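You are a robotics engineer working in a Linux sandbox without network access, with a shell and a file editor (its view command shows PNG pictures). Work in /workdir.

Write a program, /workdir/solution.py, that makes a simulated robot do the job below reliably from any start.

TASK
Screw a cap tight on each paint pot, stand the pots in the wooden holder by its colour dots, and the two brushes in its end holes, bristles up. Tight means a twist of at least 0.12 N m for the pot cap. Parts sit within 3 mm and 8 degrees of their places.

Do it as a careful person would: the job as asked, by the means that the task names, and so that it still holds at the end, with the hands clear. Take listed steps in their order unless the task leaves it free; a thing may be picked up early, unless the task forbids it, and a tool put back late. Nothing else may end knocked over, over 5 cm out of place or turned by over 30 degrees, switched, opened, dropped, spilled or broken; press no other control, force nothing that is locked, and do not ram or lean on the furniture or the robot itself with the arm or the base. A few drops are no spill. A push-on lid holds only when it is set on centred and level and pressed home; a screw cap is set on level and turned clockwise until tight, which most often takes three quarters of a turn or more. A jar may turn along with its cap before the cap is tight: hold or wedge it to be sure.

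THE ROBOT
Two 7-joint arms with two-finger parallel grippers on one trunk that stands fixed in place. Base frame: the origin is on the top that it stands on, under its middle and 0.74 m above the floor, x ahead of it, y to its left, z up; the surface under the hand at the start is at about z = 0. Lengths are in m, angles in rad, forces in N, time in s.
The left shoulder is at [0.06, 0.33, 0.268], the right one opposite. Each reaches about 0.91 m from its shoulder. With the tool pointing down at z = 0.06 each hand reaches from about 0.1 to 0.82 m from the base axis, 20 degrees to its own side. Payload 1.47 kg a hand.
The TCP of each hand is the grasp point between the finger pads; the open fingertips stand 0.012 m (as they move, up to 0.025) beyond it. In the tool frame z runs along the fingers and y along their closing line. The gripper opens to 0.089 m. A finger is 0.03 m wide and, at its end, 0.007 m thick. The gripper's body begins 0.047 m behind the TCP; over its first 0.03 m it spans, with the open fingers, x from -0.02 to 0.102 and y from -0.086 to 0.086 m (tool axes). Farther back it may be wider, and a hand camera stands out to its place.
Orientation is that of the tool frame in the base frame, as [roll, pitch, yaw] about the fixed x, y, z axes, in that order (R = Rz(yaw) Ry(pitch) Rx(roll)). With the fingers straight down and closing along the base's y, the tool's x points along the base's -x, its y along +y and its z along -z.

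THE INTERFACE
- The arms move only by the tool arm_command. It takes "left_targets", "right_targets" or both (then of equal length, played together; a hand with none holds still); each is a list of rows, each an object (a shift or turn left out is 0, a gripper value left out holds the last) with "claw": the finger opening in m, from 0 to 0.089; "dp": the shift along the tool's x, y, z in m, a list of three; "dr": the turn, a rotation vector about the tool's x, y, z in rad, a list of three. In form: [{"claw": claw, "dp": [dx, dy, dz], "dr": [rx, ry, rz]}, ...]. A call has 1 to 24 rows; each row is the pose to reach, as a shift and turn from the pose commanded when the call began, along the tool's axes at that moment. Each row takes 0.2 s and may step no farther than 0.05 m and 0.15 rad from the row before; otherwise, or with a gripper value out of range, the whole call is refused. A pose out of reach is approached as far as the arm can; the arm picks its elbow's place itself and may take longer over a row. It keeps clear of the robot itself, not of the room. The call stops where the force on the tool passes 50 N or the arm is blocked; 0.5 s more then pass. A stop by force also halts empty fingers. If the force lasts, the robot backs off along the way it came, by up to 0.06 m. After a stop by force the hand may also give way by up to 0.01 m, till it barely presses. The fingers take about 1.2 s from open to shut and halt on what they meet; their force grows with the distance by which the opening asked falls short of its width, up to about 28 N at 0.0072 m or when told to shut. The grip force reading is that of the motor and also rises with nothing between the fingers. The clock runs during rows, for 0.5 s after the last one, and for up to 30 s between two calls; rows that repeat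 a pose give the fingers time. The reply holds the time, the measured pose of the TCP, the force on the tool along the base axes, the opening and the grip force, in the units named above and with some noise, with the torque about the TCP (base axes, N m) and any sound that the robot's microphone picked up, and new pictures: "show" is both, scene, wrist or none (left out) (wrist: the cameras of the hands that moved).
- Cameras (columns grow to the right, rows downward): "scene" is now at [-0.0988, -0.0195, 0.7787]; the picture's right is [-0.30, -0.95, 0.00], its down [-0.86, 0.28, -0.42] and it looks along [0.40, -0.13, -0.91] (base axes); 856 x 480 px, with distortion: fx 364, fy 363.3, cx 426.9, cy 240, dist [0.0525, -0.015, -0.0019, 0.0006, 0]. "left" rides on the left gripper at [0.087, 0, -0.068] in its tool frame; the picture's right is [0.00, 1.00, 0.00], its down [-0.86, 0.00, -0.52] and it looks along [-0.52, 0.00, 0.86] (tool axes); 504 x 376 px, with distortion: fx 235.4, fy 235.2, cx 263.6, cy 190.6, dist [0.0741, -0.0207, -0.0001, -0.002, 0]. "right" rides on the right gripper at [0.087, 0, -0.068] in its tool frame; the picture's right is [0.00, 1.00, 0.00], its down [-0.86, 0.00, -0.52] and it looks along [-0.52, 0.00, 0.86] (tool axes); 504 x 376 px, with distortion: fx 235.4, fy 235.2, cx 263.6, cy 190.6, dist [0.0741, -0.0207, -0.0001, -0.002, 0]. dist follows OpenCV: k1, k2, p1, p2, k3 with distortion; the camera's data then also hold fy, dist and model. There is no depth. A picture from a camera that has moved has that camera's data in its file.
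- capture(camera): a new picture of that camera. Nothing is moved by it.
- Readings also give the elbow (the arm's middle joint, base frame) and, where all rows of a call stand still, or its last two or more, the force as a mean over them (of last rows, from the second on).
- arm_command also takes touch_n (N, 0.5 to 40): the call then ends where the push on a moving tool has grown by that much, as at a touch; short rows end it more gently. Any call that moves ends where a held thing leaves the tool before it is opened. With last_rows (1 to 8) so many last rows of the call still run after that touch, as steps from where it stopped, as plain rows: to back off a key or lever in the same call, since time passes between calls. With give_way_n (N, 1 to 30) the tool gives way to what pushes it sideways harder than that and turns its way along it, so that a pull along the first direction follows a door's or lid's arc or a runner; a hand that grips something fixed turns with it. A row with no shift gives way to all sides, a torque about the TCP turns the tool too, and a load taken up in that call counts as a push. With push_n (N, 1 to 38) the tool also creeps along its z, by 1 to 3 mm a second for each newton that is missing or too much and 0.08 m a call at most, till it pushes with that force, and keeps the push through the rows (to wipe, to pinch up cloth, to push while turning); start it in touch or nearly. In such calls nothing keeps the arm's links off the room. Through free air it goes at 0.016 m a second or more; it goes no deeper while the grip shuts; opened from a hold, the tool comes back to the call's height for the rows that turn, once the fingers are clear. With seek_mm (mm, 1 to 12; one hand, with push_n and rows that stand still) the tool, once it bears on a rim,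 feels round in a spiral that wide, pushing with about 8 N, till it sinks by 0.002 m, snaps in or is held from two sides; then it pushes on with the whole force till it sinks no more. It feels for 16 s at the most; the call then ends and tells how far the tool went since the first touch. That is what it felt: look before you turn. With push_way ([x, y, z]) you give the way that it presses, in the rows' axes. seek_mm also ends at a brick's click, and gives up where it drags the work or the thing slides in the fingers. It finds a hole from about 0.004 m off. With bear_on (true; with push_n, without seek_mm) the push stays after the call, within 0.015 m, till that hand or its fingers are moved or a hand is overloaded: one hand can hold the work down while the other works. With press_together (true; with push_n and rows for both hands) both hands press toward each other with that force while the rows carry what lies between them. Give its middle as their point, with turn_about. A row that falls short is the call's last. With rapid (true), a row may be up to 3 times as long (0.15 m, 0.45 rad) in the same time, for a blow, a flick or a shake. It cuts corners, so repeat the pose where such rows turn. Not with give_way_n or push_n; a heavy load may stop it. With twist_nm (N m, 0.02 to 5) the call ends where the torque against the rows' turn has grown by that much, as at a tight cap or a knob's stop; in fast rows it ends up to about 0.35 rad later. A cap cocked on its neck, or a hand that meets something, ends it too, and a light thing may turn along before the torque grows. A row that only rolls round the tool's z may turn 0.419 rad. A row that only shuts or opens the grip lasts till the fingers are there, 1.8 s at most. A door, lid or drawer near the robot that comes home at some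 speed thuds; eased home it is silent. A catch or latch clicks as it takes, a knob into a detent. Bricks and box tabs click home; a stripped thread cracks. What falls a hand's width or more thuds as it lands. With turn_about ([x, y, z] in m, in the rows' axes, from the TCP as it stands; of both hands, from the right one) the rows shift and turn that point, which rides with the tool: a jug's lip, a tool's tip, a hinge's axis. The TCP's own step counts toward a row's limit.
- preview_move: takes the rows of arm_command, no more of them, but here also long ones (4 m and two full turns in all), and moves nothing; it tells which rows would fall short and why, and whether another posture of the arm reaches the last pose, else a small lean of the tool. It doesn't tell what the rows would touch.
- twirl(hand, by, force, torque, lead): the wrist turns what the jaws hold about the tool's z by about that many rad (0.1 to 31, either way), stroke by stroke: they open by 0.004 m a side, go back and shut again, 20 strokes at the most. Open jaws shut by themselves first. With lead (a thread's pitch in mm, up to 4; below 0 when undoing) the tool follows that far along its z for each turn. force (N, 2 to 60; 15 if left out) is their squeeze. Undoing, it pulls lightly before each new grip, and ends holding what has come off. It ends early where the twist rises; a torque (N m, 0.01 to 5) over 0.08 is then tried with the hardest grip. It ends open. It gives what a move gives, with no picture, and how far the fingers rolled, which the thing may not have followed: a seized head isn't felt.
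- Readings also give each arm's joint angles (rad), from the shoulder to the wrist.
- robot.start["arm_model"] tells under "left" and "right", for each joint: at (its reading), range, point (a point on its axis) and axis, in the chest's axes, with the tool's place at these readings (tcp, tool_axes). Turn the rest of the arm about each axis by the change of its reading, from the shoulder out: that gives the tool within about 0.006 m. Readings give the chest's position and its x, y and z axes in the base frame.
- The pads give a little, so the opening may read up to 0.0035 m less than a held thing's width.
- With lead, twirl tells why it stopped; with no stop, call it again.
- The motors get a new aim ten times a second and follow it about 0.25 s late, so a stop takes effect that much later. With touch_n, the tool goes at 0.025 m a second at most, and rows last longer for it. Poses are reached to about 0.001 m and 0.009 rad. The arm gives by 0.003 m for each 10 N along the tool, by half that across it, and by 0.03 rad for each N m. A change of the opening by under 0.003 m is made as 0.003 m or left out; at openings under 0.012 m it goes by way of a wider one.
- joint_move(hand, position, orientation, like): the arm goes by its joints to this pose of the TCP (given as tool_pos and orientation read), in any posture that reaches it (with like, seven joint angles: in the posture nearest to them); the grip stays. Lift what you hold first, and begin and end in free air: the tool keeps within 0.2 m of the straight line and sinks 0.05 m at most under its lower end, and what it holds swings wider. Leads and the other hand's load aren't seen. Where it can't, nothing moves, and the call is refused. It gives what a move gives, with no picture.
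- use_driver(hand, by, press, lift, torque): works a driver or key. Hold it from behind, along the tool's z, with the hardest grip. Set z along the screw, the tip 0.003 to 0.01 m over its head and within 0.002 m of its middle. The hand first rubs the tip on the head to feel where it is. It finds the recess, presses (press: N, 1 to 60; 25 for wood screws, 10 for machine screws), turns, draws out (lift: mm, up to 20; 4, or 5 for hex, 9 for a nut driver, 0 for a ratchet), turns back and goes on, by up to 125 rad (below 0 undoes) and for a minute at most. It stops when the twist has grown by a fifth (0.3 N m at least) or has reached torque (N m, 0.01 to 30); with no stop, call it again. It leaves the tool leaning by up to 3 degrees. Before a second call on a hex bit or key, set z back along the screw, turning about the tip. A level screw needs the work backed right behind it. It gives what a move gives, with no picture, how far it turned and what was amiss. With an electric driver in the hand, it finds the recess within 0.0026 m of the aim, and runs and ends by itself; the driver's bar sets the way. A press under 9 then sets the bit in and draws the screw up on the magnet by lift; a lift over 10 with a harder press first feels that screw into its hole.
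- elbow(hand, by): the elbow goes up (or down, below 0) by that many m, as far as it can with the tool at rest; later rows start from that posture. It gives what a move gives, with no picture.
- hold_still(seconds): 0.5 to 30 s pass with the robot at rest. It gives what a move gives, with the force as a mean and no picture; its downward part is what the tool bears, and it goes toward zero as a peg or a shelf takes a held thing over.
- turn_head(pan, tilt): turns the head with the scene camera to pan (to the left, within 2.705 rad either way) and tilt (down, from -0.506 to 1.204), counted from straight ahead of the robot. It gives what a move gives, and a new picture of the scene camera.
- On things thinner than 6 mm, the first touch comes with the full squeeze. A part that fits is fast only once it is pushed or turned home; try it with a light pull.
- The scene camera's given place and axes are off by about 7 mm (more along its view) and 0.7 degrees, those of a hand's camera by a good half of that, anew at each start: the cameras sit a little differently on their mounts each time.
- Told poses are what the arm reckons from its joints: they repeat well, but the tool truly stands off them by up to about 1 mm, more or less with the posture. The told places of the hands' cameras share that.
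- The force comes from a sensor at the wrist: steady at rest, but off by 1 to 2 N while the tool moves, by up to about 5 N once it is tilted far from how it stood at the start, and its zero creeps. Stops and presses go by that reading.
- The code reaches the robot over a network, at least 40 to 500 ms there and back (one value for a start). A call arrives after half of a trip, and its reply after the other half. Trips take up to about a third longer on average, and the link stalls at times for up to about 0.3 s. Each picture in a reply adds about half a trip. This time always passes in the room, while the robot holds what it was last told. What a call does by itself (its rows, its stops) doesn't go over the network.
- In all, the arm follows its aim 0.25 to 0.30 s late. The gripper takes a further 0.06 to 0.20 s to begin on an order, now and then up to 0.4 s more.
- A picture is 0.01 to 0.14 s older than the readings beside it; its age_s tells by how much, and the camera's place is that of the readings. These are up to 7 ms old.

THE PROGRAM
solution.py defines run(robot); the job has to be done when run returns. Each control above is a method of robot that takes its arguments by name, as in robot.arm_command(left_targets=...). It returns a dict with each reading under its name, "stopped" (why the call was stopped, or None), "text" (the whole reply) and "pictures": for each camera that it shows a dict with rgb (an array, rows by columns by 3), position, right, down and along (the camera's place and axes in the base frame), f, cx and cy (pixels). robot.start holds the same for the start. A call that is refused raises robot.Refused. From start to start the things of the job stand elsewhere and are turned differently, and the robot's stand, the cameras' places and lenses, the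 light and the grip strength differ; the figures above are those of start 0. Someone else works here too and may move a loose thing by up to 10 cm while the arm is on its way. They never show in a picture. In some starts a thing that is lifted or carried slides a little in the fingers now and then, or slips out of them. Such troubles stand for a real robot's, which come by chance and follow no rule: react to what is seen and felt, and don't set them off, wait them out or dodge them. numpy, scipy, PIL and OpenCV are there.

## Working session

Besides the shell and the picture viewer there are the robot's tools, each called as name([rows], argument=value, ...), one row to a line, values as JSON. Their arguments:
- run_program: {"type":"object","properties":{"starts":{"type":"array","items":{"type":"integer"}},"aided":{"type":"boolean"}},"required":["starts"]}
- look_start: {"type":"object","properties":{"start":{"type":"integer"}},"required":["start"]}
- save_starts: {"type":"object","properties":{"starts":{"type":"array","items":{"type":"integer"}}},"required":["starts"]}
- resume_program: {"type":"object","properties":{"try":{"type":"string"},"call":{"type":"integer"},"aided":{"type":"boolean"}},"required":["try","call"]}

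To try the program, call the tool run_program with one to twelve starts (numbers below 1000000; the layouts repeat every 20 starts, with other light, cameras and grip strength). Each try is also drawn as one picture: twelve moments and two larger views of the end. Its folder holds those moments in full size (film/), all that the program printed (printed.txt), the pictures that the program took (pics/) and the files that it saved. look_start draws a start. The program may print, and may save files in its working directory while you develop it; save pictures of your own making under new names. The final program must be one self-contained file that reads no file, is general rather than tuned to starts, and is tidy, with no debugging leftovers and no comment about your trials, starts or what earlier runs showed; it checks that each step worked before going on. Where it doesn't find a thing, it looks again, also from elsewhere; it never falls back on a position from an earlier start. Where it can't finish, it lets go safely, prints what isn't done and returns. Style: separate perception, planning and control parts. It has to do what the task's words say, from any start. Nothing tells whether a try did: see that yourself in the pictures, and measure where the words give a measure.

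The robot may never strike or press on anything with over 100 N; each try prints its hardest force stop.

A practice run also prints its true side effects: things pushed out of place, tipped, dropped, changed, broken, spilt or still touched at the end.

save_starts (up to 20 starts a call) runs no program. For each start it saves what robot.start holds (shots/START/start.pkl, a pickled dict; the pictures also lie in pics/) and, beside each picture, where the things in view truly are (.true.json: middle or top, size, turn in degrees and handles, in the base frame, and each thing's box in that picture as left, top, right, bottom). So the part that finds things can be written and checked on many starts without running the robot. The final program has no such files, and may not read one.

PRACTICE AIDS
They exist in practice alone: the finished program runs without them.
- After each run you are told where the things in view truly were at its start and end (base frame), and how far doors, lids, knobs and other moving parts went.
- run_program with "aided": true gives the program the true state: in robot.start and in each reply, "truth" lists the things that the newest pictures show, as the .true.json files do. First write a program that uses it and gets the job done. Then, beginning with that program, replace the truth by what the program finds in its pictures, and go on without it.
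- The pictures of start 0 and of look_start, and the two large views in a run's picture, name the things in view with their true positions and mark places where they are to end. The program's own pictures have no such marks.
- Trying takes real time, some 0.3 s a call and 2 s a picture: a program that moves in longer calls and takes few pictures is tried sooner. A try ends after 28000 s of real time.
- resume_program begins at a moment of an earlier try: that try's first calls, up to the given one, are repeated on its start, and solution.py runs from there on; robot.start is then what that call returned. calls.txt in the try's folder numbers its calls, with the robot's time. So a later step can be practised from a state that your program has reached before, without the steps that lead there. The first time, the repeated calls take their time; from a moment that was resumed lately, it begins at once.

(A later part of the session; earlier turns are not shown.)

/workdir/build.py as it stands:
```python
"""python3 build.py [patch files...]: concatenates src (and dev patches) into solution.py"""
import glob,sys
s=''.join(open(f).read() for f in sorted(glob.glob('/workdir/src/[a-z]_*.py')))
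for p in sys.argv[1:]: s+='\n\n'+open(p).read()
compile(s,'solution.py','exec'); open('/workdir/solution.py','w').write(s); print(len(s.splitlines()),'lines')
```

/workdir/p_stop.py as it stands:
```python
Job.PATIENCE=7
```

```bash
cd /workdir && python3 build.py dbg.py p_stop.py && cat src/e_world.py src/h_arm.py
```

```text
2081 lines


@dataclass(eq=False)
class Thing:
    """A cap, a brush, or a pot, which goes by the name of its paint."""
    name: str
    pose: Pose = None
    stage: Stage = None

    def __str__(self):
        return f"{self.name} pot" if self.name in PAINTS else self.name

    @property
    def shape(self):
        return POTS[self.name, self.stage] if self.name in PAINTS else CAP if self.name == "cap" else BRUSH

    @property
    def foot(self):
        return self.pose.pos - self.shape.length / 2 * self.pose.z

    @property
    def solid(self):
        return Solid(self.pose, (self.shape.radius, self.shape.radius, self.shape.length / 2), cylinder=True)

    def restage(self, stage):
        foot, self.stage = self.foot, stage
        self.pose = self.pose.shifted(foot - self.foot)


@dataclass
class Seat:
    """A place for a thing: where its foot goes, in the frame of the host, how far under a rim that is, and its axis."""
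    host: object
    foot: np.ndarray
    depth: float = 0.0
    axis: tuple = (0.0, 0.0, 1.0)

    @staticmethod
    def in_holder(holder, hole):
        return Seat(holder, hole - HOLE_DEPTH * UP, HOLE_DEPTH)

    @staticmethod
    def on_pot(pot):
        return Seat(pot, (pot.shape.length / 2 - NECK_DEPTH) * UP, NECK_DEPTH)

    def pose_for(self, shape):
        axis = np.array(self.axis)
        return Pose.along(self.host.pose.place(self.foot) + shape.length / 2 * axis, axis)

    def holds(self, thing):
        return norm(thing.foot - self.host.pose.place(self.foot)) < 0.003 and thing.pose.tilt < math.radians(7)


def colour_spots(view, colour, grid):
    """The points of a level grid round which the picture shows the most of a colour, best first."""
    image = cv2.GaussianBlur(view.like(colour, grid) * view.shows(grid).astype(np.float32), (0, 0), 1.5)
    peaks = (image == cv2.dilate(image, np.ones((9, 9)))) & (image > 0.4)
    return grid[peaks][np.argsort(-image[peaks])][:12]


def likely_pose(views, view, shape, spot):
    """The way of standing or lying near a spot in one picture that the colours agree with best; None if none."""
    steps = np.arange(-0.015, 0.016, 0.003)
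    standing = [level_pose(x, y, 0.0) for x, y in itertools.product(steps, steps)]
    lying = [Pose.along(along * way + across * np.cross(UP, way), way)
             for way in spokes(48 if shape is BRUSH else 16) for across in (-0.004, 0.0, 0.004)
             for along in np.arange(-0.4 * shape.length, 0.4 * shape.length, 0.006)]
    guesses = []
    for poses, bonus in ((standing, 0.05), (lying, 0.0)):
        lowest = shape.reach_down(poses[0].z)
        centres, axes = stacked(poses)
        centres += view.slide(spot, MAT_TOP + lowest + 0.004)
        match = shape.match(view, centres, axes)[0]
        if match.max() > 0.45:
            best = match.argmax()
            heights = lowest + np.arange(0.0, 0.06, 0.003)
            poses = [Pose(centre, axes[best]) for centre in view.slide(centres[best], heights)]
            guesses += zip(shape.agreement(views, poses) + bonus - 0.5 * heights, poses)
    return max(guesses, key=lambda guess: guess[0])[1] if guesses else None


class World:
    """What is known about the kit."""

    def __init__(self):
        self.mat = self.holder = None
        self.things = []
        self.rests = []          # the blocks on which the brushes lay

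    def named(self, name):
        return [thing for thing in self.things if thing.name == name]

    def missing(self):
        capped = sum(bool(thing.stage) for thing in self.things)
        return len(self.things) + capped < 2 * len(PAINTS) + len(END_HOLES)

    def solids(self, without=()):
        """Everything that stands on the mat and the table."""
        return [item.solid for item in (self.holder, *self.things) if item not in without] + [self.mat.leaflet]

    def ground_gap(self, points):
        return np.minimum(points[..., 2], self.mat.solid.distance(points))

    def floor_under(self, point):
        if self.holder.solid.distance(at_height(point, MAT_TOP)) < 1e-4:
            holes = self.holder.pose.place(np.r_[SOCKETS, END_HOLES])
            return HOLDER_TOP - HOLE_DEPTH * any(apart(point, hole) < 0.004 for hole in holes)
        return MAT_TOP * (self.mat.solid.distance(at_height(point, 0.0)) < 0)

    def seated(self):
        """The things that stand in the holder."""
        seats = [Seat.in_holder(self.holder, hole) for hole in np.r_[SOCKETS, END_HOLES]]
        return [thing for thing in self.things if any(seat.holds(thing) for seat in seats)]

    def in_the_way(self, thing, seat):
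        """The other things that take up the room which a thing needs on a seat."""
        there = Thing(thing.name, seat.pose_for(thing.shape), thing.stage)
        return [other for other in self.things if other not in (thing, seat.host) and any(
            a.solid.distance(b.pose.place(b.shape.hull)).min() < 0.001 for a, b in ((there, other), (other, there)))]

    def shift_holder(self, pose):
        """Takes a new pose for the holder; what stands in it goes along."""
        for thing in self.seated():
            thing.pose = pose @ self.holder.pose.inverse() @ thing.pose
        self.holder.pose = pose

    def take_stock(self, views):
        """Finds all pots, brushes and loose caps anew.

        A pot in the holder hides its paint, so it is known by the socket that it was stood in.
        """
        seated, self.things = [thing for thing in self.seated() if thing.stage], []
        for pot in seated:
            merit, pot.pose = self._judge([view.among(self.solids()) for view in views], pot.shape, pot.pose)
            if merit > 0.45:
                self.things.append(pot)
        for paint in PAINTS:
            if not self.named(paint):
                self._find(views, [Thing(paint, stage=stage) for stage in Stage], paint, 1, SOCKETS)
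        self._find(views, [Thing("brush")], "green", len(END_HOLES), END_HOLES)
        self._find(views, [Thing("cap")], "cap", len(PAINTS) - sum(bool(t.stage) for t in self.things), [])
        self.rests = self.rests or [
            Solid(level_pose(*at_height(brush.foot + along * brush.pose.z, 0.013), azimuth_of(brush.pose.z)),
                  (0.004, 0.014, 0.013))
            for brush in self.named("brush") if abs(brush.pose.pos[2] - REST_HEIGHT) < 0.005 for along in (0.012, 0.095)]

    def _find(self, views, kinds, colour, count, holes):
        """Adds up to `count` things, each of one of these kinds, in or out of their holes."""
        views = [view.among(self.solids()) for view in views]
        grid = self.mat.pose.place(level_grid((-0.45, MAT_SIZE[0] / 2), (-0.45, 0.45), 0.013, 0.003))
        found = []

        def consider(guesses):
            trials = [(*self._judge(views, kind.shape, pose), kind) for kind, pose in guesses if pose]
            if trials:
                merit, pose, kind = max(trials, key=lambda trial: trial[0])
                found.append((merit, Thing(kind.name, pose, kind.stage)))

        for view in views:
            for spot in colour_spots(view, colour, grid):
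                if not any(merit > 0.6 and thing.solid.distance(view.slide(spot, np.arange(0, 0.16, 0.004))).min() < 0.004
                           for merit, thing in found):
                    consider((kind, likely_pose(views, view, kind.shape, spot)) for kind in kinds)
        for hole in holes:
            consider((kind, Seat.in_holder(self.holder, hole).pose_for(kind.shape)) for kind in kinds)
        for merit, thing in sorted(found, key=lambda item: 0.2 * self._hides_paint(item[1]) - item[0]):
            if merit > 0.45 and len(self.named(thing.name)) < count and all(
                    other.solid.distance(thing.pose.pos) > 0.004 for other in self.things):
                self.things.append(thing)

    def _hides_paint(self, thing):
        return bool(thing.stage) and self.floor_under(thing.foot) == HOLDER_TOP - HOLE_DEPTH

    def _judge(self, views, shape, guess):
        """Fits a shape near a guess; returns how well it explains the pictures, and its pose."""
        showing = [view for view in views if shape.match(view, *stacked([guess]))[0][0] > 0.35]
        if not showing or shape.agreement(views, [guess])[0] < 0.45:
            return 0.0, guess
        if shape is BRUSH:
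            guess = shape.lengthwise(showing, shape.polished(showing, guess, 0.003, 0.06))
        rough = shape.polished(showing, guess, 0.002, 0.004 / shape.length)
        pose, support = self._settle(showing, shape, rough, guess.tilt)
        return math.sqrt(support * shape.agreement(views, [pose])[0]), pose

    def _settle(self, views, shape, rough, tilt):
        """The pose near a rough one at which a shape's outline fits, and its support; level poses are favoured."""
        floor = self.floor_under(rough.pos)
        level = []
        if shape is CAP or tilt < 0.3:
            standing = level_pose(*views[0].slide(rough.pos, floor + shape.length / 2))
            level.append(shape.fit(views, standing, (0.003, 0.003, 0.0), 0.0))
        for height in (floor + shape.radius, REST_HEIGHT) if shape is BRUSH else ():
            if abs(rough.z[2]) < 0.1 and abs(rough.pos[2] - height) < 0.0045:
                lying = Pose.along(views[0].slide(rough.pos, height), at_height(rough.z, 0.0))
                level.append(shape.fit(views, lying, (0.003, 0.003, 0.0), (0.0, 0.0, 0.1)))
        free = [shape.fit(views, rough, 0.003, 0.15, reaches=(4, 2.5, 1.5))]
        if shape is CAP and max(fit.support for _, fit in level + free) < 0.85:
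            free += [shape.fit(views, level_pose(*rough.pos).turned(0.45 * axis), 0.003, 0.2) for axis in spokes(5)]
        trials = [(0.08 + 0.25 * (shape is BRUSH or self._at_rest(shape, pose, views[0].screens)), pose, fit) for pose, fit in level]
        trials += [(0.25 * (shape is BRUSH or self._at_rest(shape, pose, views[0].screens)), pose, fit) for pose, fit in free]
        _, pose, fit = max(trials, key=lambda trial: trial[0] + trial[2].support)
        return Pose.along(pose.pos, pose.z * np.sign(pose.z[2])) if shape is CAP else pose, fit.support

    def _at_rest(self, shape, pose, others):
        """Whether a thing could stay so: it is borne on all sides of its middle and sunk into nothing."""
        if pose.tilt < 1e-3 and self.floor_under(pose.pos) == HOLDER_TOP - HOLE_DEPTH:
            return True
        hull = pose.place(shape.hull)
        gap = np.min([self.ground_gap(hull)] + [solid.distance(hull) for solid in others], 0)
        borne = (hull[gap < 0.002] - pose.pos) @ spokes(12).T
        return bool(gap.min() > -0.003 and np.all(np.max(borne, 0, initial=-1.0) > -0.004))

    def track(self, view, item, screens=()):
        """Measures the holder or a thing anew in a close picture, near where it was."""
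        view = view.among([*self.solids(without=[item]), *screens])
        if item is self.holder:
            seen = Holder(item.pose, item.paints)
            if seen.refit([view], 0.003) < 0.5:
                raise Setback("the holder is not where it was")
            self.shift_holder(seen.pose)
            return
        steps = np.arange(-0.012, 0.013, 0.002)
        shifts = np.array([(x, y, 0.0) for x, y in itertools.product(steps, steps)])
        match = item.shape.match(view, *stacked([item.pose.shifted(shift) for shift in shifts]))[0]
        likeliest = shifts[np.argmax(match - 8 * np.linalg.norm(shifts, axis=1))]
        stages = (Stage.CAPPED, Stage.SCREWED) if item.stage == Stage.CAPPED else (item.stage,)
        trials = []
        for stage, shift in itertools.product(stages, [0 * X] + [likeliest] * (norm(likeliest) > 0.0025)):
            seen = Thing(item.name, item.pose.shifted(shift), item.stage)
            seen.restage(stage)
            seen.pose, support = self._settle([view], seen.shape, seen.pose, seen.pose.tilt)
            trials.append((close_merit(view, seen.shape, seen.pose, support), seen))
        merit, seen = max(trials, key=lambda trial: trial[0])
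        if merit < 0.55:
            raise Setback(f"the {item} is not where it was")
        item.pose, item.stage = seen.pose, seen.stage


def close_merit(view, shape, pose, support):
    """How well a pose explains a close picture. Glare can wash the colours out, so the outline counts most."""
    return support * (0.8 + 0.2 * shape.agreement([view], [pose])[0])


def grip_in_view(view, shape, grip):
    """The pose in the tool's frame of the thing between the fingers; the one known if the picture shows no other.

    One picture tells little about distance, so that is left as it was unless the thing has plainly slid.
    """
    def fitted(start, distance, tilt):
        sight = unit((view.tool.local(view.pos) - start.pos) * [1, 0, 1])
        axes = view.tool.axes @ np.c_[np.cross(Y, sight), Y, sight]
        pose, fit = shape.fit([view], view.tool @ start, (0.003, 0.0004, distance), (0.005, tilt, 0.005), axes)
        return close_merit(view, shape, pose, fit.support), view.tool.inverse() @ pose

    merit, near = fitted(grip, 0.0, 0.005 if shape is CAP else 0.03)
    if merit > 0.7 and norm(near.pos - grip.pos) < 0.0015:
        return near
    slides = np.arange(-0.015, 0.016, 0.003)
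    pivot = grip.pos + shape.held.mean() * grip.z
    grips = [grip.turned(angle * Y, pivot).shifted([x, 0.0, z])
             for x, z, angle in itertools.product(slides, slides, np.arange(-0.6, 0.61, 0.15))]
    match = shape.match(view, *stacked([view.tool @ other for other in grips]))[0]
    best, slid = max((fitted(start, 0.003, 0.1) for start in (near, grips[match.argmax()])), key=lambda trial: trial[0])
    if best > max(0.6, merit + 0.06):
        return slid
    return near if merit > 0.5 else grip


# ======================================================================================
# Control
# ======================================================================================


@dataclass
class Load:
    """A thing in a hand: its pose in the tool's frame, and the place that it was taken from."""
    thing: Thing
    grip: Pose
    origin: Seat


def rows_along(poses, step, angle=0.13):
    """Evenly spaced poses along a path, without its first."""
    rows = [max(norm(b.pos - a.pos) / step, turn_between(a, b) / angle) + 1e-9 for a, b in zip(poses, poses[1:])]
    marks = np.r_[0.0, np.cumsum(rows)]
    places = np.interp(np.linspace(0, marks[-1], math.ceil(marks[-1]) + 1)[1:], marks, range(len(poses)))
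    legs = np.minimum(places.astype(int), len(poses) - 2)
    return [between(poses[leg], poses[leg + 1], place - leg) for leg, place in zip(legs, places)]


class Rig:
    """The robot's controls and its latest readings."""

    def __init__(self, robot):
        self.robot, self.reading = robot, robot.start
        self.arms = {side: Arm(self, side) for side in OUTWARD}
        self.scene_mount = np.zeros(6)

    def call(self, control, **arguments):
        try:
            reply = getattr(self.robot, control)(**arguments)
        except self.robot.Refused as refusal:
            raise Setback(f"{control} was refused: {refusal}") from refusal
        if "left_tool_pos" in reply:
            self.reading = reply
        return reply

    def look(self):
        return View(self.call("capture", camera="scene")["pictures"]["scene"], self.scene_mount)


class Arm:
    """One arm with its hand and camera. `aim` is the pose last commanded."""

    def __init__(self, rig, side):
        self.rig, self.side = rig, side
        self.aim = self.tool
        self.load, self.shut = None, False
        self.mount = np.zeros(6)
        self._tool_from_camera = self._camera(rig.reading["pictures"][side]).inverse() @ self.tool

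    def _read(self, name):
        return np.array(self.rig.reading[f"{self.side}_{name}"], float)

    @staticmethod
    def _camera(picture):
        axes = Rotation.from_matrix(np.array([picture[k] for k in ("right", "down", "along")]).T).as_matrix()
        return Pose(np.array(picture["position"], float), axes)

    @property
    def tool(self):
        return Pose(self._read("tool_pos"), Rotation.from_euler("xyz", self._read("orientation")).as_matrix())

    @property
    def joints(self):
        return self._read("joint angles")

    @property
    def opening(self):
        return float(self._read("grip_width"))

    def twist_about(self, point):
        """The torque on the tool about the vertical through a point."""
        return float((self._read("moment") + np.cross(self.tool.pos - point, self._read("wrist_force")))[2])

    def look(self):
        picture = self.rig.call("capture", camera=self.side)["pictures"][self.side]
        return View(picture, self.mount, self._camera(picture) @ self._tool_from_camera, self.opening)

    def command(self, rows, **options):
        return self.rig.call("arm_command", **{f"{self.side}_targets": rows}, **options)

    def follow(self, poses, **options):
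        """Plays poses, one a row. Returns False if a touch or a twist, asked for in the options, ended it."""
        while poses:
            count = 1 + sum(1 for _ in itertools.takewhile(lambda pose: turn_between(self.aim, pose) < 2.9, poses[1:24]))
            steps = [self.aim.inverse() @ pose for pose in poses[:count]]
            reply = self.command([{"dp": step.pos.tolist(), "dr": turn_of(step.axes).tolist()} for step in steps], **options)
            self.aim, poses = poses[count - 1], poses[count:]
            if not self._arrived(reply, bool(options)):
                return False
        return True

    def _arrived(self, reply, may_stop):
        stopped = reply["stopped"]
        short = "out of reach" in reply["text"] or norm(self.tool.pos - self.aim.pos) > 0.012
        if stopped or short:
            self.aim = self.tool
        if self.load and not self.holds(self.load.thing.shape):
            raise Setback(f"the {self.load.thing} slipped out of the fingers")
        if "left the tool" in (stopped or ""):
            raise Setback(f"what the {self.side} hand held has slipped")
        if (stopped and not may_stop) or (short and not stopped):
            raise Setback(f"the {self.side} arm did not get there: {stopped or 'out of reach'}")
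        return not stopped

    def move(self, *poses, step=0.035, **options):
        """Goes along straight lines."""
        return self.follow(rows_along([self.aim, *poses], step), **options)

    def corrected(self, goal):
        """The aim that brings the tool to a goal if it stays as far off its aim as it is now."""
        return goal @ (self.tool.inverse() @ self.aim)

    def jump(self, goal, joints):
        """Goes by the joints, into this posture."""
        reply = self.rig.call("joint_move", hand=self.side, position=goal.pos.tolist(), like=joints.tolist(),
                              orientation=Rotation.from_matrix(goal.axes).as_euler("xyz").tolist())
        self.aim = goal
        self._arrived(reply, False)

    def feel_down(self):
        """Presses lightly downward and feels round for a hole."""
        self.command([{}, {}], push_n=6.0, seek_mm=4.0, push_way=(-self.tool.axes[2]).tolist())
        self.aim = self.tool

    def hang(self):
        """How far the fingertips, or what they hold, reach under the TCP."""
        points = hand_spheres(self.opening)[:-len(HAND_BODY)]
        if self.load:
            points = np.r_[points, load_spheres(self.load.thing.shape, self.load.grip)]
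        return float(-np.min(points[:, :3] @ self.tool.axes[2]))

    def open(self, opening):
        self.load, self.shut = None, False
        if abs(self.opening - opening) > 0.002:
            self.command([{"claw": float(min(opening, WIDE_OPEN))}])

    def holds(self, shape):
        return -0.0035 < self.opening - shape.width < 0.002

    def clasp(self, shape):
        self.shut = True
        self.command([{"claw": 0.0}])
        if self.opening > shape.width + 0.002:
            self.command([{}, {}])
        if not self.holds(shape):
            raise Setback(f"the {self.side} fingers shut to {self.opening:.4f} m, not on what was meant")
```

```bash
cd /workdir && cat src/f_chain.py src/g_plan.py
```

```text
# ======================================================================================
# Planning
# ======================================================================================

OUTWARD = {"left": 1, "right": -1}
OTHER = {"left": "right", "right": "left"}
# The part of each joint's range that plans use, and the zone at its ends that they shun.
JOINT_LOW = np.array([-2.8, -1.3, -2.8, 0.9, -2.8, -0.6, -2.95])
JOINT_HIGH = np.array([2.8, 1.5, 2.8, 3.06, 2.8, 2.8, 2.95])
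JOINT_SHUN = np.array([0.5, 0.4, 0.5, 0.4, 0.5, 0.8, 0.7])
WRIST_ROLL = 2.7            # how far the last joint may go in a stroke of screwing
VISE_OPENING = 0.06         # of the fingers round a pot that is held in the air
JUMP_HEIGHT = 0.17          # moves by the joints begin and end at least this high
HEAD_POST = [Solid(level_pose(0, 0, 0.04), (0.057, 0.057, 0.045), cylinder=True),
             Solid(level_pose(-0.03, 0, 0.098), (0.11, 0.032, 0.018)),
             Solid(level_pose(0, 0, 0.45), (0.045, 0.045, 0.35), cylinder=True)]
WALL_BESIDE_MAT = 0.33      # on the right there is a wall, on the left a neighbour's low things
HAND_BODY = np.array([(0.0, y, -0.072, 0.03) for y in (-0.058, -0.03, 0.0, 0.03, 0.058)]
                     + [(0.05, 0.0, -0.08, 0.033), (0.085, 0.0, -0.078, 0.033)]
                     + [(0.0, 0.0, z, 0.055) for z in (-0.11, -0.15, -0.2, -0.25)])
FOREARM = np.array([(share, 0.06) for share in (0.0, 0.25, 0.5, 0.75, 1.0)])      # share of its length, radius
UPPER_ARM = np.array([(0.0, -0.01, 0.058), (0.45, 0.0, 0.055), (0.7, 0.0, 0.055), (0.95, 0.0, 0.055)]
                     + [(share, 0.07, 0.052) for share in (0.0, 0.2, 0.4)])     # share, offset to the side, radius
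FINGERS_BULK = np.array([(0.0, y, z, 0.025) for y in (-0.035, 0.035) for z in (-0.03, 0.0)])


def hand_spheres(opening):
    """The hand as spheres (x, y, z, radius) in the tool's frame; the fingers are points."""
    fingers = [(x, side * (opening / 2 + out), fingertip(opening) - behind, 0.0)
               for side in (1, -1) for behind in (0.0, 0.012, 0.024, 0.04, 0.06)
               for out in (0.0, finger_thickness(behind)) for x in np.linspace(-1, 1, 5) * FINGER_HALF_WIDTH]
    return np.r_[fingers, HAND_BODY]


def load_spheres(shape, grip):
    heights = np.linspace(-0.5, 0.5, 2 + int(shape.length / 0.02)) * shape.length
    points = (heights[:, None, None] * UP + shape.radius * spokes(10)).reshape(-1, 3)
    return np.c_[grip.place(points), np.zeros(len(points))]


class Chain:
    """The kinematics of one arm; all methods work on many postures at once."""

    def __init__(self, start, side):
        model = start["arm_model"][side]
        chest = Pose(np.array(start["chest position"]), np.array(start["chest axes"]).T)
        self.zero = np.array(model["at"])
        self.pivots = chest.place(np.array(model["point"]))
        self.spindles = unit(np.array(model["axis"]) @ chest.axes.T)
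        self.tool = chest @ Pose(np.array(model["tcp"]), np.array(model["tool_axes"]).T)
        self.shoulder = self.pivots[0]
        self.column = [Solid(level_pose(*at_height(self.shoulder, height / 2)), (radius, radius, height / 2), True)
                       for radius, height in ((0.066, 0.02), (0.056, 0.33))]

    def forward(self, joints):
        """The tool's positions and axes, and a point on and the direction of each joint's axis."""
        shift, spin = np.zeros((len(joints), 3)), np.tile(np.eye(3), (len(joints), 1, 1))
        pivots, spindles = [], []
        for pivot, spindle, angles in zip(self.pivots, self.spindles, (joints - self.zero).T):
            pivots.append(spin @ pivot + shift)
            spindles.append(spin @ spindle)
            spin = spin @ Rotation.from_rotvec(np.outer(angles, spindle)).as_matrix()
            shift = pivots[-1] - spin @ pivot
        return spin @ self.tool.pos + shift, spin @ self.tool.axes, np.stack(pivots, 1), np.stack(spindles, 1)

    def poses(self, joints):
        return [Pose(*pose) for pose in zip(*self.forward(np.array(joints))[:2])]

    def solve(self, tools, seeds, free_elbow=False):
        """The joint angles near the seeds for these tool poses, and which of them were reached."""
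        pos, axes = stacked(tools)
        joints = np.array(seeds, float)
        for _ in range(30):
            at, facing, pivots, spindles = self.forward(joints)
            miss = np.c_[pos - at, 0.15 * np.cross(facing, axes, axis=1).sum(2)]
            reached = (np.linalg.norm(miss, axis=1) < 1e-4) & (np.sum(facing * axes, (1, 2)) > 2)
            if reached.all():
                break
            rates = np.concatenate([np.cross(spindles, at[:, None] - pivots), 0.3 * spindles], 2)
            rates[:, 2] *= free_elbow
            step = (rates @ np.linalg.solve(rates.transpose(0, 2, 1) @ rates + 1e-4 * np.eye(6), miss[..., None]))[..., 0]
            joints += step / np.maximum(np.abs(step).max(1, keepdims=True) / 0.4, 1)
        return joints, reached

    def posture(self, tools):
        """For each tool pose the easiest posture with the elbow up, and its strain (infinite if there is none)."""
        pos, axes = stacked(tools)
        wrist = pos - 0.25 * axes[:, :, 2] - self.shoulder
        trials = []
        for forearm_roll in (0.0, 1.7, -1.7) if np.min(-axes[:, 2, 2]) < 0.8 else (0.0,):
            seeds = np.tile([0.0, 0.0, 0.0, 2.3, forearm_roll, 1.0, 0.0], (len(tools), 1))
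            seeds[:, 0] = self.spindles[0, 2] * np.arctan2(wrist[:, 1], wrist[:, 0])
            _, facing, _, spindles = self.forward(seeds)
            sine = np.einsum("nij,ni->n", np.cross(facing[:, :, :2], axes[:, :, :2], axis=1), spindles[:, 6])
            seeds[:, 6] = np.arctan2(sine, np.sum(facing[:, :, :2] * axes[:, :, :2], (1, 2)))
            joints, reached = self.solve(tools, seeds)
            joints = wrap(joints)
            trials.append((joints, np.where(reached, self.strain(joints), np.inf)))
        joints, strain = (np.array(part) for part in zip(*trials))
        best = strain.argmin(0), range(len(tools))
        return joints[best], strain[best]

    @staticmethod
    def strain(joints):
        margin = np.minimum(joints - JOINT_LOW, JOINT_HIGH - joints)
        stretch = np.maximum(joints[..., 1], 0.0)
        strain = np.sum(ramp(margin, JOINT_SHUN, 0.0) ** 2, -1) + 0.05 * np.abs(joints[..., 4]) + 0.8 * stretch ** 2
        return np.where(margin.min(-1) > 0, strain, np.inf)

    def spheres(self, joints, on_tool):
        """Centres and radii of spheres that cover the hand, the forearm and, last, the upper arm."""
        pos, axes, pivots, spindles = self.forward(joints)
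        shoulder, elbow, wrist = pivots[:, 1], pivots[:, 3], pivots[:, 5]
        links = ([wrist + share * (elbow - wrist) for share, _ in FOREARM]
                 + [shoulder + share * (pivots[:, 2] - shoulder) + out * spindles[:, 1] for share, out, _ in UPPER_ARM])
        centres = np.concatenate([pos[:, None] + on_tool[:, :3] @ axes.transpose(0, 2, 1), np.stack(links, 1)], 1)
        return centres, np.r_[on_tool[:, 3], FOREARM[:, -1], UPPER_ARM[:, -1]]


@dataclass(eq=False)
class Reach:
    """A tool pose that one arm can take."""
    side: str
    tool: Pose
    joints: np.ndarray
    cost: float
    opening: float
    sweep: float = 0.0       # how far the hand can turn clockwise from there


def cheapest(reaches, what):
    best = min(reaches, key=lambda reach: reach.cost, default=None)
    if best is None or not np.isfinite(best.cost):
        raise Setback(f"there is no way to {what}")
    return best


def can(plan, *arguments):
    """Whether a plan can be made."""
    try:
        plan(*arguments)
    except Setback:
        return False
    return True


def raised(pose, height):
    """The pose, lifted to a height if it is lower."""
    return pose.shifted(max(0.0, height - pose.pos[2]) * UP)


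def drawn_back(tool, height):
    """The tool pose, raised to a height: along its own axis if the fingers point down more than sideways."""
    way = tool.z / tool.z[2] if tool.z[2] < -0.6 else UP
    return tool.shifted(max(0.0, height - tool.pos[2]) * way)


def filled_in(postures):
    """Close-set postures along a path on which the joints turn evenly from one posture to the next."""
    return np.concatenate([np.linspace(a, b, 2 + int(np.abs(b - a).sum() / 0.06)) for a, b in zip(postures, postures[1:])])


class Planner:
    """Chooses hands, grasps and paths. It reads the world and the arms' readings, and moves nothing."""

    def __init__(self, start, world, arms):
        self.world, self.arms = world, arms
        self.chains = {side: Chain(start, side) for side in arms}
        self.failed = []         # reaches that were tried in vain
        self.parks = {}
        self.choose_parks()

    def choose_parks(self):
        """Where each hand waits: ahead of its shoulder and, once the mat is known, well beside that."""
        for side, chain in self.chains.items():
            beside = OUTWARD[side] * (self.world.mat.pose.pos[1] - chain.shoulder[1]) + 0.46 if self.world.mat else 0.0
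            place = chain.shoulder + 0.28 * X + OUTWARD[side] * np.clip(beside, 0.06, 0.24) * Y
            tool = Pose(at_height(place, 0.25), hand_axes(0.0))
            self.parks[side] = Reach(side, tool, chain.posture([tool])[0][0], 0.0, WIDE_OPEN)

    # ----- clearances

    def gaps(self, side, joints, on_tool, other_joints, without=()):
        """For each posture: the least gap to the ground, and the least gap to anything else."""
        centres, radii = self.chains[side].spheres(joints, on_tool)
        world, other = self.world, self.chains[OTHER[side]]
        if world.mat is None:
            return np.full((2, len(joints)), 1.0)
        gap = np.full(centres.shape[:2], 1.0)
        for solid in world.solids(without) + world.rests + HEAD_POST + other.column:
            gap = np.minimum(gap, solid.distance(centres))
        x, y, z = np.moveaxis(world.mat.pose.local(centres), -1, 0)
        beside = MAT_SIZE[1] / 2 + WALL_BESIDE_MAT
        gap = np.minimum.reduce([gap, MAT_SIZE[0] / 2 - x, y + beside, np.maximum(beside - y, z - 0.15)])
        (others,), other_radii = other.spheres(other_joints[None], np.r_[HAND_BODY, FINGERS_BULK])
        for centre, radius in zip(others, other_radii):
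            gap = np.minimum(gap, np.linalg.norm(centres - centre, axis=-1) - radius)
        hand = slice(len(on_tool))
        for solid in self.chains[side].column:
            gap[:, hand] = np.minimum(gap[:, hand], solid.distance(centres[:, hand]))
        for index in range(-len(UPPER_ARM), 0):
            to_link = np.linalg.norm(centres[:, hand] - centres[:, [index]], axis=-1) - radii[index]
            gap[:, hand] = np.minimum(gap[:, hand], to_link)
        return (world.ground_gap(centres) - radii).min(1), (gap - radii).min(1)

    def appraise(self, side, tools, opening, without=()):
        """A Reach for each tool pose, which is entered from above; the other arm is taken to be parked."""
        chain, hand = self.chains[side], hand_spheres(opening)
        joints, cost = chain.posture(tools)
        for share in (0.0, 0.2, 0.55, 1.0):
            live = np.flatnonzero(np.isfinite(cost))
            if len(live):
                poses = [drawn_back(tools[i], tools[i].pos[2] + share * (JUMP_HEIGHT - tools[i].pos[2])) for i in live]
                above, reached = chain.solve(poses, joints[live])
                ground, gap = self.gaps(side, above, hand, self.parks[OTHER[side]].joints, without)
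                free = reached & np.isfinite(chain.strain(above)) & (ground > 0.001) & (gap > 0.001)
                cost[live] += np.where(free, 0.7 * ramp(gap, 0.012, 0.0) ** 2, np.inf)
        cost += 0.03 * np.abs(joints - self.arms[side].joints).sum(1)
        for old in self.failed:
            pos, axes = stacked(tools)
            alike = ramp(np.sum(axes * old.tool.axes, (1, 2)), 2.2, 3.0) * (np.linalg.norm(pos - old.tool.pos, axis=1) < 0.03)
            cost += (old.side == side) * 0.8 * alike
        return [Reach(side, tool, angles, price + (math.pi - tool.tilt), opening)
                for tool, angles, price in zip(tools, joints, cost)]

    # ----- taking and placing

    def grasps(self, thing):
        """Ways to take a thing: (lean against its axis, tool pose, cost of the hold)."""
        shape, tip = thing.shape, fingertip(thing.shape.width)
        frame = Pose.along(thing.pose.pos + shape.held.mean() * thing.pose.z, thing.pose.z)
        contacts = np.array([(x, 0.0, tip - depth) for x in (0.0, 0.008, -0.008)
                             for depth in (0.009, 0.007, 0.0045, 0.003, 0.0015)])
        tips = np.array([(x, side * (shape.width / 2 + out), tip) for side in (1, -1) for out in (0.0, 0.013)
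                         for x in np.linspace(-1, 1, 7) * FINGER_HALF_WIDTH])
        band = np.arange(*(shape.held - shape.held.mean()), 0.0005)
        for lean in np.radians((65, 75) if shape is BRUSH else (0, 15, -15, 30, -30, 45, -45, 60)):
            line = contacts[:, None] + band[:, None] * hand_axes(0.0, lean)[2]
            on_pad = 0.0005 * np.sum((line[..., 2] < tip) & (np.abs(line[..., 0]) < 0.0135), 1)
            weakness = 2 * ramp(on_pad, 0.013, 0.0) + 40 * np.abs(contacts[:, 0]) + 10 * (contacts[:, 2] - contacts[0, 2])
            for azimuth in np.radians(range(0, 360, 15)):
                axes = frame.axes @ hand_axes(azimuth, lean)
                if axes[2, 2] > -math.cos(math.radians(50)) or abs(axes[2, 1]) > 0.55:
                    continue
                origins = frame.pos - contacts @ axes.T
                points = origins[:, None] + tips @ axes.T
                gap = np.minimum(self.world.ground_gap(points), self.world.holder.solid.distance(points)).min(1)
                costs = np.where((gap > 0.0015) & (on_pad > 0.004), weakness, np.inf)
                if np.isfinite(costs.min()):
                    yield lean, Pose(origins[costs.argmin()], axes), costs.min()

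    def placings(self, side, shape, grip, seat):
        """Reaches that put a thing, held so, on a seat."""
        target = seat.pose_for(shape).shifted(0.002 * UP * (seat.depth == 0))
        tools = [target.turned(spin * target.z) @ grip.inverse() for spin in np.radians(range(0, 360, 15))]
        without = [seat.host] if isinstance(seat.host, Thing) else []
        return self.appraise(side, tools, shape.width + 0.012, without)

    def transfer(self, thing, seat):
        """The best Reach to take a thing with, so that the same hand can put it on a seat.

        A close fit needs a cap or pot that was measured standing level, and a hand whose camera sees past it.
        """
        grasps = list(self.grasps(thing))
        if seat.depth and thing.shape is not BRUSH:
            grasps = [grasp for grasp in grasps if abs(grasp[0]) < 0.3 and thing.pose.tilt < 0.1]
        choices = []
        for side, spare in itertools.product(self.arms if grasps else (), (0.018, 0.009)):
            picks = self.appraise(side, [tool for _, tool, _ in grasps], thing.shape.width + spare, [thing])
            places = {}
            for (lean, tool, weakness), pick in zip(grasps, picks):
                if np.isfinite(pick.cost):
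                    if lean not in places:
                        places[lean] = self.placings(side, thing.shape, tool.inverse() @ thing.pose, seat)
                    pick.cost += weakness + 0.4 * (spare < 0.01) + min(
                        place.cost + 0.08 * abs(place.joints[6] - pick.joints[6]) for place in places[lean])
                    choices.append(pick)
        return cheapest(choices, f"move the {thing}")

    def free_seats(self, shape, axis=UP):
        """A few places on the mat with room round them, handiest first."""
        mat = self.world.mat
        middles = mat.pose.place(
            level_grid((0.035 - MAT_SIZE[0] / 2, mat.leaflet_foot - 0.03), (-0.24, 0.24), 0.0, 0.01).reshape(-1, 3))
        middles[:, 2] += shape.reach_down(axis)
        points = middles + np.linspace(-0.5, 0.5, 7)[:, None, None] * shape.length * axis
        room = np.min([solid.distance(points).min(0) for solid in self.world.solids() + self.world.rests], 0)
        awkward = sum(np.abs(np.linalg.norm((middles - chain.shoulder)[:, :2], axis=1) - 0.42) for chain in self.chains.values())
        merit = np.where(room > shape.radius + 0.012, np.minimum(room, 0.06) - 0.1 * awkward, -np.inf)
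        for _ in range(4):
            best = middles[merit.argmax()]
            if np.isfinite(merit.max()):
                yield Seat(mat, mat.pose.local(best - shape.length / 2 * axis), axis=tuple(axis))
            merit[np.linalg.norm(middles - best, axis=1) < 0.06] = -np.inf

    def relay(self, thing):
        """A free seat to which a thing can be taken and at which it is easier to take; upright, if that can be."""
        lying = [heading(azimuth) for azimuth in np.radians((0, 90, -90, 180))]
        for axis in lying[:3] if thing.shape is BRUSH else [UP] + lying * (thing.pose.tilt > 1.8):
            for seat in self.free_seats(thing.shape, axis):
                if can(self.transfer, thing, seat):
                    return seat
        raise Setback(f"there is no way to move the {thing}")

    # ----- screwing

    def windings(self, side, pos, without, longest):
        """Reaches from which a hand, fingers down round a cap at `pos`, can turn clockwise."""
        step = math.radians(10)
        ring = self.appraise(side, [Pose(pos, hand_axes(-step * i)) for i in range(36)], CAP.width + 0.008, without)
        for first, start in enumerate(ring):
            worst = start.cost
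            for count in range(1, int(longest / step) + 1):
                last, now = ring[(first + count - 1) % 36], ring[(first + count) % 36]
                worst = max(worst, now.cost)
                if not np.isfinite(worst) or max(abs(now.joints[6]), abs(last.joints[6])) > WRIST_ROLL:
                    break
                cost = worst + 0.2 * start.cost + longest / (count * step)
                yield Reach(side, start.tool, start.joints, cost, start.opening, count * step)

    def screwing(self, pot):
        """The best Reach to screw down the cap of a standing pot from."""
        shape = POTS[pot.name, pot.stage or Stage.CAPPED]
        pos = pot.foot + (shape.length / 2 + shape.held[0] - 0.002 + fingertip(CAP.width)) * UP
        return cheapest([reach for side in self.arms for reach in self.windings(side, pos, [pot], 3.3)],
                        f"turn the cap of the {pot}")

    def vise(self, side, pot, grip):
        """Where one hand holds a pot by its cap, in the air, so that the other can take its body from the side."""
        for height in (0.16, 0.19, 0.22):
            foot = np.array([0.27, 0.05 * OUTWARD[side], height])
            if np.isfinite(self.steadying(OTHER[side], foot, 0.0).cost):
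                pos = foot + (grip.pos[2] + pot.shape.length / 2) * UP
                return cheapest(self.windings(side, pos, [], 1.6), f"hold up the {pot}")
        raise Setback(f"there is no room to tighten the {pot}")

    def steadying(self, side, foot, back):
        """The Reach that takes a pot's body from the side, below the other hand's fingers, or stands `back` from it."""
        axes = hand_axes(OUTWARD[side] * math.pi / 2, math.radians(-80))
        tool = Pose(foot + 0.010 * UP - (0.012 + back) * axes[:, 2], axes)
        return self.appraise(side, [tool], VISE_OPENING)[0]

    # ----- looking and travelling

    def viewpoint(self, side, point, azimuth):
        """The Reach, fingers down over a point, with the camera as near to an azimuth as can be; None if there is none."""
        offsets = (0.0, 0.3, -0.3, 0.6, -0.6)
        reaches = self.appraise(side, [Pose(point, hand_axes(azimuth + offset)) for offset in offsets], WIDE_OPEN)
        return next((reach for reach in reaches if reach.cost < 1.5), None)

    def route(self, side, goal, goal_joints, lowest):
        """A clear path that rises to at least `lowest`, swings over, and comes down to the goal.

        Returns the postures of the swing, between which the joints turn evenly.
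        """
        arm, chain = self.arms[side], self.chains[side]
        on_tool = hand_spheres(arm.opening)
        if arm.load:
            on_tool = np.r_[on_tool, load_spheres(arm.load.thing.shape, arm.load.grip)]

        def gaps(postures):
            return np.minimum(*self.gaps(side, filled_in(postures), on_tool, self.arms[OTHER[side]].joints))

        start, end = chain.solve([arm.tool, goal], [arm.joints, goal_joints])[0]
        heights = [lowest] + [height for height in np.arange(0.11, 0.33, 0.035) if height > lowest]
        trials = []
        for detour, height in itertools.product((None, 0 * X, -0.05 * X, 0.05 * X), heights):
            ends = [drawn_back(arm.tool, height), drawn_back(goal, height)]
            (first,), up = chain.solve(ends[:1], [arm.joints], free_elbow=True)
            (last,), over = chain.solve(ends[1:], [end])
            stops, midway = [first, last], True
            if detour is not None:
                middle = Pose((ends[0].pos + ends[1].pos) / 2 + detour, chain.poses([(first + last) / 2])[0].axes)
                (via,), midway = chain.solve([middle], [(first + last) / 2])
                stops.insert(1, via)
            if up and over and midway:
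                rise, across, descent = (gaps(leg) for leg in ([start, first], stops, [last, end]))
                if rise.min() > min(0.002, rise[0]) - 0.001 and descent.min() > 0.0:
                    if across.min() > 0.012:
                        return stops
                    trials.append((across.min(), stops))
        widest = max((gap for gap, _ in trials), default=0.0)
        if widest < 0.002:
            raise Setback("there is no clear path")
        return next(stops for gap, stops in trials if gap > widest - 0.002)
```

run_program(starts=[0,9,22,37], aided=true)

```text
start 0: the program ran to its end; ended at 1480 s after 886 calls; force stops 0; side effects: none; picture: runs/017_start0/film.png
truly, at the start (base frame, m): paint pot middle [0.409, -0.159, 0.031], turned -90.0 degrees; paint pot middle [0.406, 0.054, 0.031], turned 86.0 degrees; paint pot middle [0.395, -0.312, 0.031], turned 163.0 degrees; paint pot middle [0.409, -0.091, 0.031], turned -80.0 degrees; paint pot middle [0.409, -0.228, 0.031], turned -103.0 degrees; paint pot middle [0.389, -0.009, 0.031], turned -54.0 degrees; chubby brush middle [0.308, 0.11, 0.025], turned -90.0 degrees; chubby brush middle [0.308, -0.36, 0.025], turned -90.0 degrees; pot cap middle [0.1, 0.038, 0.007], turned -102.0 degrees; pot cap middle [0.214, -0.023, 0.016], turned 130.0 degrees; pot cap middle [0.156, -0.115, 0.016], turned -64.0 degrees; pot cap middle [0.159, -0.193, 0.016], turned 94.0 degrees; pot cap middle [0.239, -0.24, 0.016], turned 5.0 degrees; pot cap middle [0.179, -0.282, 0.016], turned 6.0 degrees; paints leaflet middle [0.571, -0.125, 0.142], turned -90.0 degrees; paint holder middle [0.307, -0.125, 0.021], turned -90.0 degrees
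truly, at the end (base frame, m): paint pot middle [0.313, -0.02, 0.037], turned 135.0 degrees; paint pot middle [0.313, -0.063, 0.037], turned -64.0 degrees; paint pot middle [0.313, -0.104, 0.037], turned 58.0 degrees; paint pot middle [0.312, -0.145, 0.037], turned -63.0 degrees; paint pot middle [0.312, -0.188, 0.037], turned 137.0 degrees; paint pot middle [0.313, -0.23, 0.037], turned -24.0 degrees; chubby brush middle [0.314, 0.023, 0.086], turned 164.0 degrees; chubby brush middle [0.313, -0.273, 0.086], turned 15.0 degrees; pot cap middle [0.313, -0.063, 0.055], turned -42.0 degrees; pot cap middle [0.313, -0.23, 0.055], turned -36.0 degrees; pot cap middle [0.312, -0.145, 0.055], turned 163.0 degrees; pot cap middle [0.313, -0.02, 0.055], turned 169.0 degrees; pot cap middle [0.312, -0.188, 0.055], turned 125.0 degrees; pot cap middle [0.313, -0.104, 0.055], turned -173.0 degrees; blue tape gun middle [0.264, 0.577, 0.029], turned 5.0 degrees
392 setback while trying to cap the red pot: the left arm did not get there: out of reach
827 setback while trying to tighten the blue pot: the blue pot is not where it was
1341 setback while trying to stand a brush in the first end hole: there is no way to move the brush
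1389 setback while trying to stand a brush in the first end hole: there is no way to move the brush
1430 setback while trying to stand a brush in the first end hole: there is no way to move the brush
1467 setback while trying to stand a brush in the first end hole: there is no way to move the brush
1480 not done: stand a brush in the first end hole

start 9: the program ran to its end; ended at 1416 s after 887 calls; force stops 0; side effects: none; picture: runs/017_start9/film.png
truly, at the start (base frame, m): paint pot middle [0.459, -0.109, 0.031], turned -90.0 degrees; paint pot middle [0.481, 0.125, 0.031], turned -33.0 degrees; paint pot middle [0.459, -0.231, 0.031], turned 114.0 degrees; paint pot middle [0.459, -0.041, 0.031], turned -80.0 degrees; paint pot middle [0.459, -0.177, 0.031], turned -103.0 degrees; paint pot middle [0.459, 0.028, 0.031], turned -74.0 degrees; chubby brush middle [0.358, 0.16, 0.025], turned -90.0 degrees; chubby brush middle [0.358, -0.31, 0.025], turned -90.0 degrees; pot cap middle [0.24, 0.132, 0.016], turned 44.0 degrees; pot cap middle [0.287, 0.045, 0.016], turned 170.0 degrees; pot cap middle [0.216, -0.001, 0.016], turned 160.0 degrees; pot cap middle [0.257, -0.109, 0.016], turned -150.0 degrees; pot cap middle [0.265, -0.177, 0.016], turned -110.0 degrees; pot cap middle [0.221, -0.243, 0.016], turned -152.0 degrees; paints leaflet middle [0.621, -0.075, 0.142], turned -90.0 degrees; paint holder middle [0.357, -0.075, 0.021], turned -90.0 degrees
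truly, at the end (base frame, m): paint pot middle [0.367, 0.031, 0.037], turned -61.0 degrees; paint pot middle [0.367, -0.011, 0.037], turned -148.0 degrees; paint pot middle [0.367, -0.054, 0.037], turned -5.0 degrees; paint pot middle [0.366, -0.096, 0.037], turned 117.0 degrees; paint pot middle [0.365, -0.137, 0.037], turned -26.0 degrees; paint pot middle [0.365, -0.18, 0.037], turned 107.0 degrees; chubby brush middle [0.373, 0.08, 0.086], turned 165.0 degrees; chubby brush middle [0.366, -0.222, 0.086], turned 30.0 degrees; pot cap middle [0.367, -0.011, 0.055], turned 94.0 degrees; pot cap middle [0.365, -0.18, 0.055], turned 141.0 degrees; pot cap middle [0.366, -0.096, 0.055], turned 148.0 degrees; pot cap middle [0.367, 0.031, 0.055], turned 45.0 degrees; pot cap middle [0.367, -0.054, 0.055], turned -78.0 degrees; pot cap middle [0.365, -0.137, 0.055], turned 16.0 degrees; blue tape gun middle [0.313, 0.627, 0.029], turned 5.0 degrees
252 setback while trying to tighten the orange pot: the orange pot is not where it was
390 setback while trying to cap the red pot: the red pot is not where it was
1288 setback while trying to stand a brush in the first end hole: there is no way to move the brush
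1327 setback while trying to stand a brush in the first end hole: there is no way to move the brush
1365 setback while trying to stand a brush in the first end hole: there is no way to move the brush
1402 setback while trying to stand a brush in the first end hole: there is no way to move the brush
1416 not done: stand a brush in the first end hole

start 22: the program ran to its end; ended at 1112 s after 721 calls; force stops 0; side effects: none; picture: runs/017_start22/film.png
truly, at the start (base frame, m): paint pot middle [0.488, -0.05, 0.031], turned 131.0 degrees; paint pot middle [0.459, 0.146, 0.031], turned -86.0 degrees; paint pot middle [0.427, -0.19, 0.031], turned 155.0 degrees; paint pot middle [0.485, 0.018, 0.031], turned 61.0 degrees; paint pot middle [0.459, -0.127, 0.031], turned -103.0 degrees; paint pot middle [0.459, 0.078, 0.031], turned -74.0 degrees; chubby brush middle [0.358, 0.21, 0.025], turned -90.0 degrees; chubby brush middle [0.358, -0.26, 0.025], turned -90.0 degrees; pot cap middle [0.216, 0.144, 0.016], turned -179.0 degrees; pot cap middle [0.231, 0.077, 0.016], turned 107.0 degrees; pot cap middle [0.289, -0.003, 0.016], turned -79.0 degrees; pot cap middle [0.291, -0.068, 0.016], turned -174.0 degrees; pot cap middle [0.241, -0.125, 0.016], turned 16.0 degrees; pot cap middle [0.282, -0.209, 0.016], turned -152.0 degrees; paint holder middle [0.357, -0.025, 0.021], turned -90.0 degrees; paints project board middle [0.462, -0.025, 0.013], turned -90.0 degrees
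truly, at the end (base frame, m): paint pot middle [0.361, 0.08, 0.037], turned 85.0 degrees; paint pot middle [0.36, 0.038, 0.037], turned -116.0 degrees; paint pot middle [0.362, -0.004, 0.037], turned -159.0 degrees; paint pot middle [0.362, -0.046, 0.037], turned 53.0 degrees; paint pot middle [0.362, -0.087, 0.037], turned 107.0 degrees; paint pot middle [0.361, -0.13, 0.037], turned -87.0 degrees; chubby brush middle [0.361, 0.123, 0.086], turned 179.0 degrees; chubby brush middle [0.362, -0.172, 0.086], turned 31.0 degrees; pot cap middle [0.36, 0.038, 0.055], turned -43.0 degrees; pot cap middle [0.361, -0.13, 0.055], turned -101.0 degrees; pot cap middle [0.362, -0.046, 0.055], turned 62.0 degrees; pot cap middle [0.361, 0.08, 0.055], turned -56.0 degrees; pot cap middle [0.362, -0.087, 0.055], turned 62.0 degrees; pot cap middle [0.362, -0.004, 0.055], turned 59.0 degrees; blue tape gun middle [0.313, 0.677, 0.029], turned 5.0 degrees
1112 all done

start 37: the program ran to its end; ended at 532 s after 251 calls; force stops 0; side effects: none; picture: runs/017_start37/film.png
truly, at the start (base frame, m): paint pot middle [0.424, -0.062, 0.031], turned 164.0 degrees; paint pot middle [0.392, 0.135, 0.031], turned -36.0 degrees; paint pot middle [0.375, -0.166, 0.031], turned 119.0 degrees; paint pot middle [0.396, 0.013, 0.031], turned 55.0 degrees; paint pot middle [0.439, -0.118, 0.031], turned 160.0 degrees; paint pot middle [0.409, 0.078, 0.031], turned -74.0 degrees; chubby brush middle [0.308, 0.21, 0.025], turned -90.0 degrees; chubby brush middle [0.308, -0.26, 0.025], turned -90.0 degrees; pot cap middle [0.142, 0.104, 0.014], turned 62.0 degrees; pot cap middle [0.152, 0.045, 0.016], turned 101.0 degrees; pot cap middle [0.21, 0.026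, 0.016], turned 27.0 degrees; pot cap middle [0.135, -0.042, 0.012], turned 158.0 degrees; pot cap middle [0.142, -0.126, 0.014], turned 36.0 degrees; pot cap middle [0.179, -0.196, 0.016], turned -45.0 degrees; paints leaflet middle [0.571, -0.025, 0.142], turned -90.0 degrees; paints project board middle [0.412, -0.025, 0.013], turned -90.0 degrees
truly, at the end (base frame, m): paint pot middle [0.424, -0.062, 0.031], turned 164.0 degrees; paint pot middle [0.392, 0.135, 0.031], turned -36.0 degrees; paint pot middle [0.375, -0.166, 0.031], turned 119.0 degrees; paint pot middle [0.396, 0.013, 0.031], turned 55.0 degrees; paint pot middle [0.439, -0.118, 0.031], turned 160.0 degrees; paint pot middle [0.409, 0.078, 0.031], turned -74.0 degrees; chubby brush middle [0.308, 0.21, 0.025], turned -90.0 degrees; chubby brush middle [0.308, -0.26, 0.025], turned -90.0 degrees; pot cap middle [0.142, 0.102, 0.014], turned 61.0 degrees; pot cap middle [0.152, 0.045, 0.016], turned 101.0 degrees; pot cap middle [0.21, 0.026, 0.016], turned 27.0 degrees; pot cap middle [0.137, -0.04, 0.012], turned 157.0 degrees; pot cap middle [0.142, -0.126, 0.014], turned 36.0 degrees; pot cap middle [0.179, -0.196, 0.016], turned -45.0 degrees; blue tape gun middle [0.263, 0.677, 0.029], turned 5.0 degrees
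74 setback while trying to cap the yellow pot: there is no way to set down the cap
148 setback while trying to cap the yellow pot: there is no way to set down the cap
225 setback while trying to cap the yellow pot: there is no way to set down the cap
300 setback while trying to cap the yellow pot: there is no way to set down the cap
374 setback while trying to cap the yellow pot: there is no way to set down the cap
446 setback while trying to cap the yellow pot: there is no way to set down the cap
520 setback while trying to cap the orange pot: there is no way to set down the cap
532 not done: cap the yellow pot; tighten the yellow pot; cap the orange pot; tighten the orange pot; cap the red pot; tighten the red pot; cap the pink pot; tighten the pink
```

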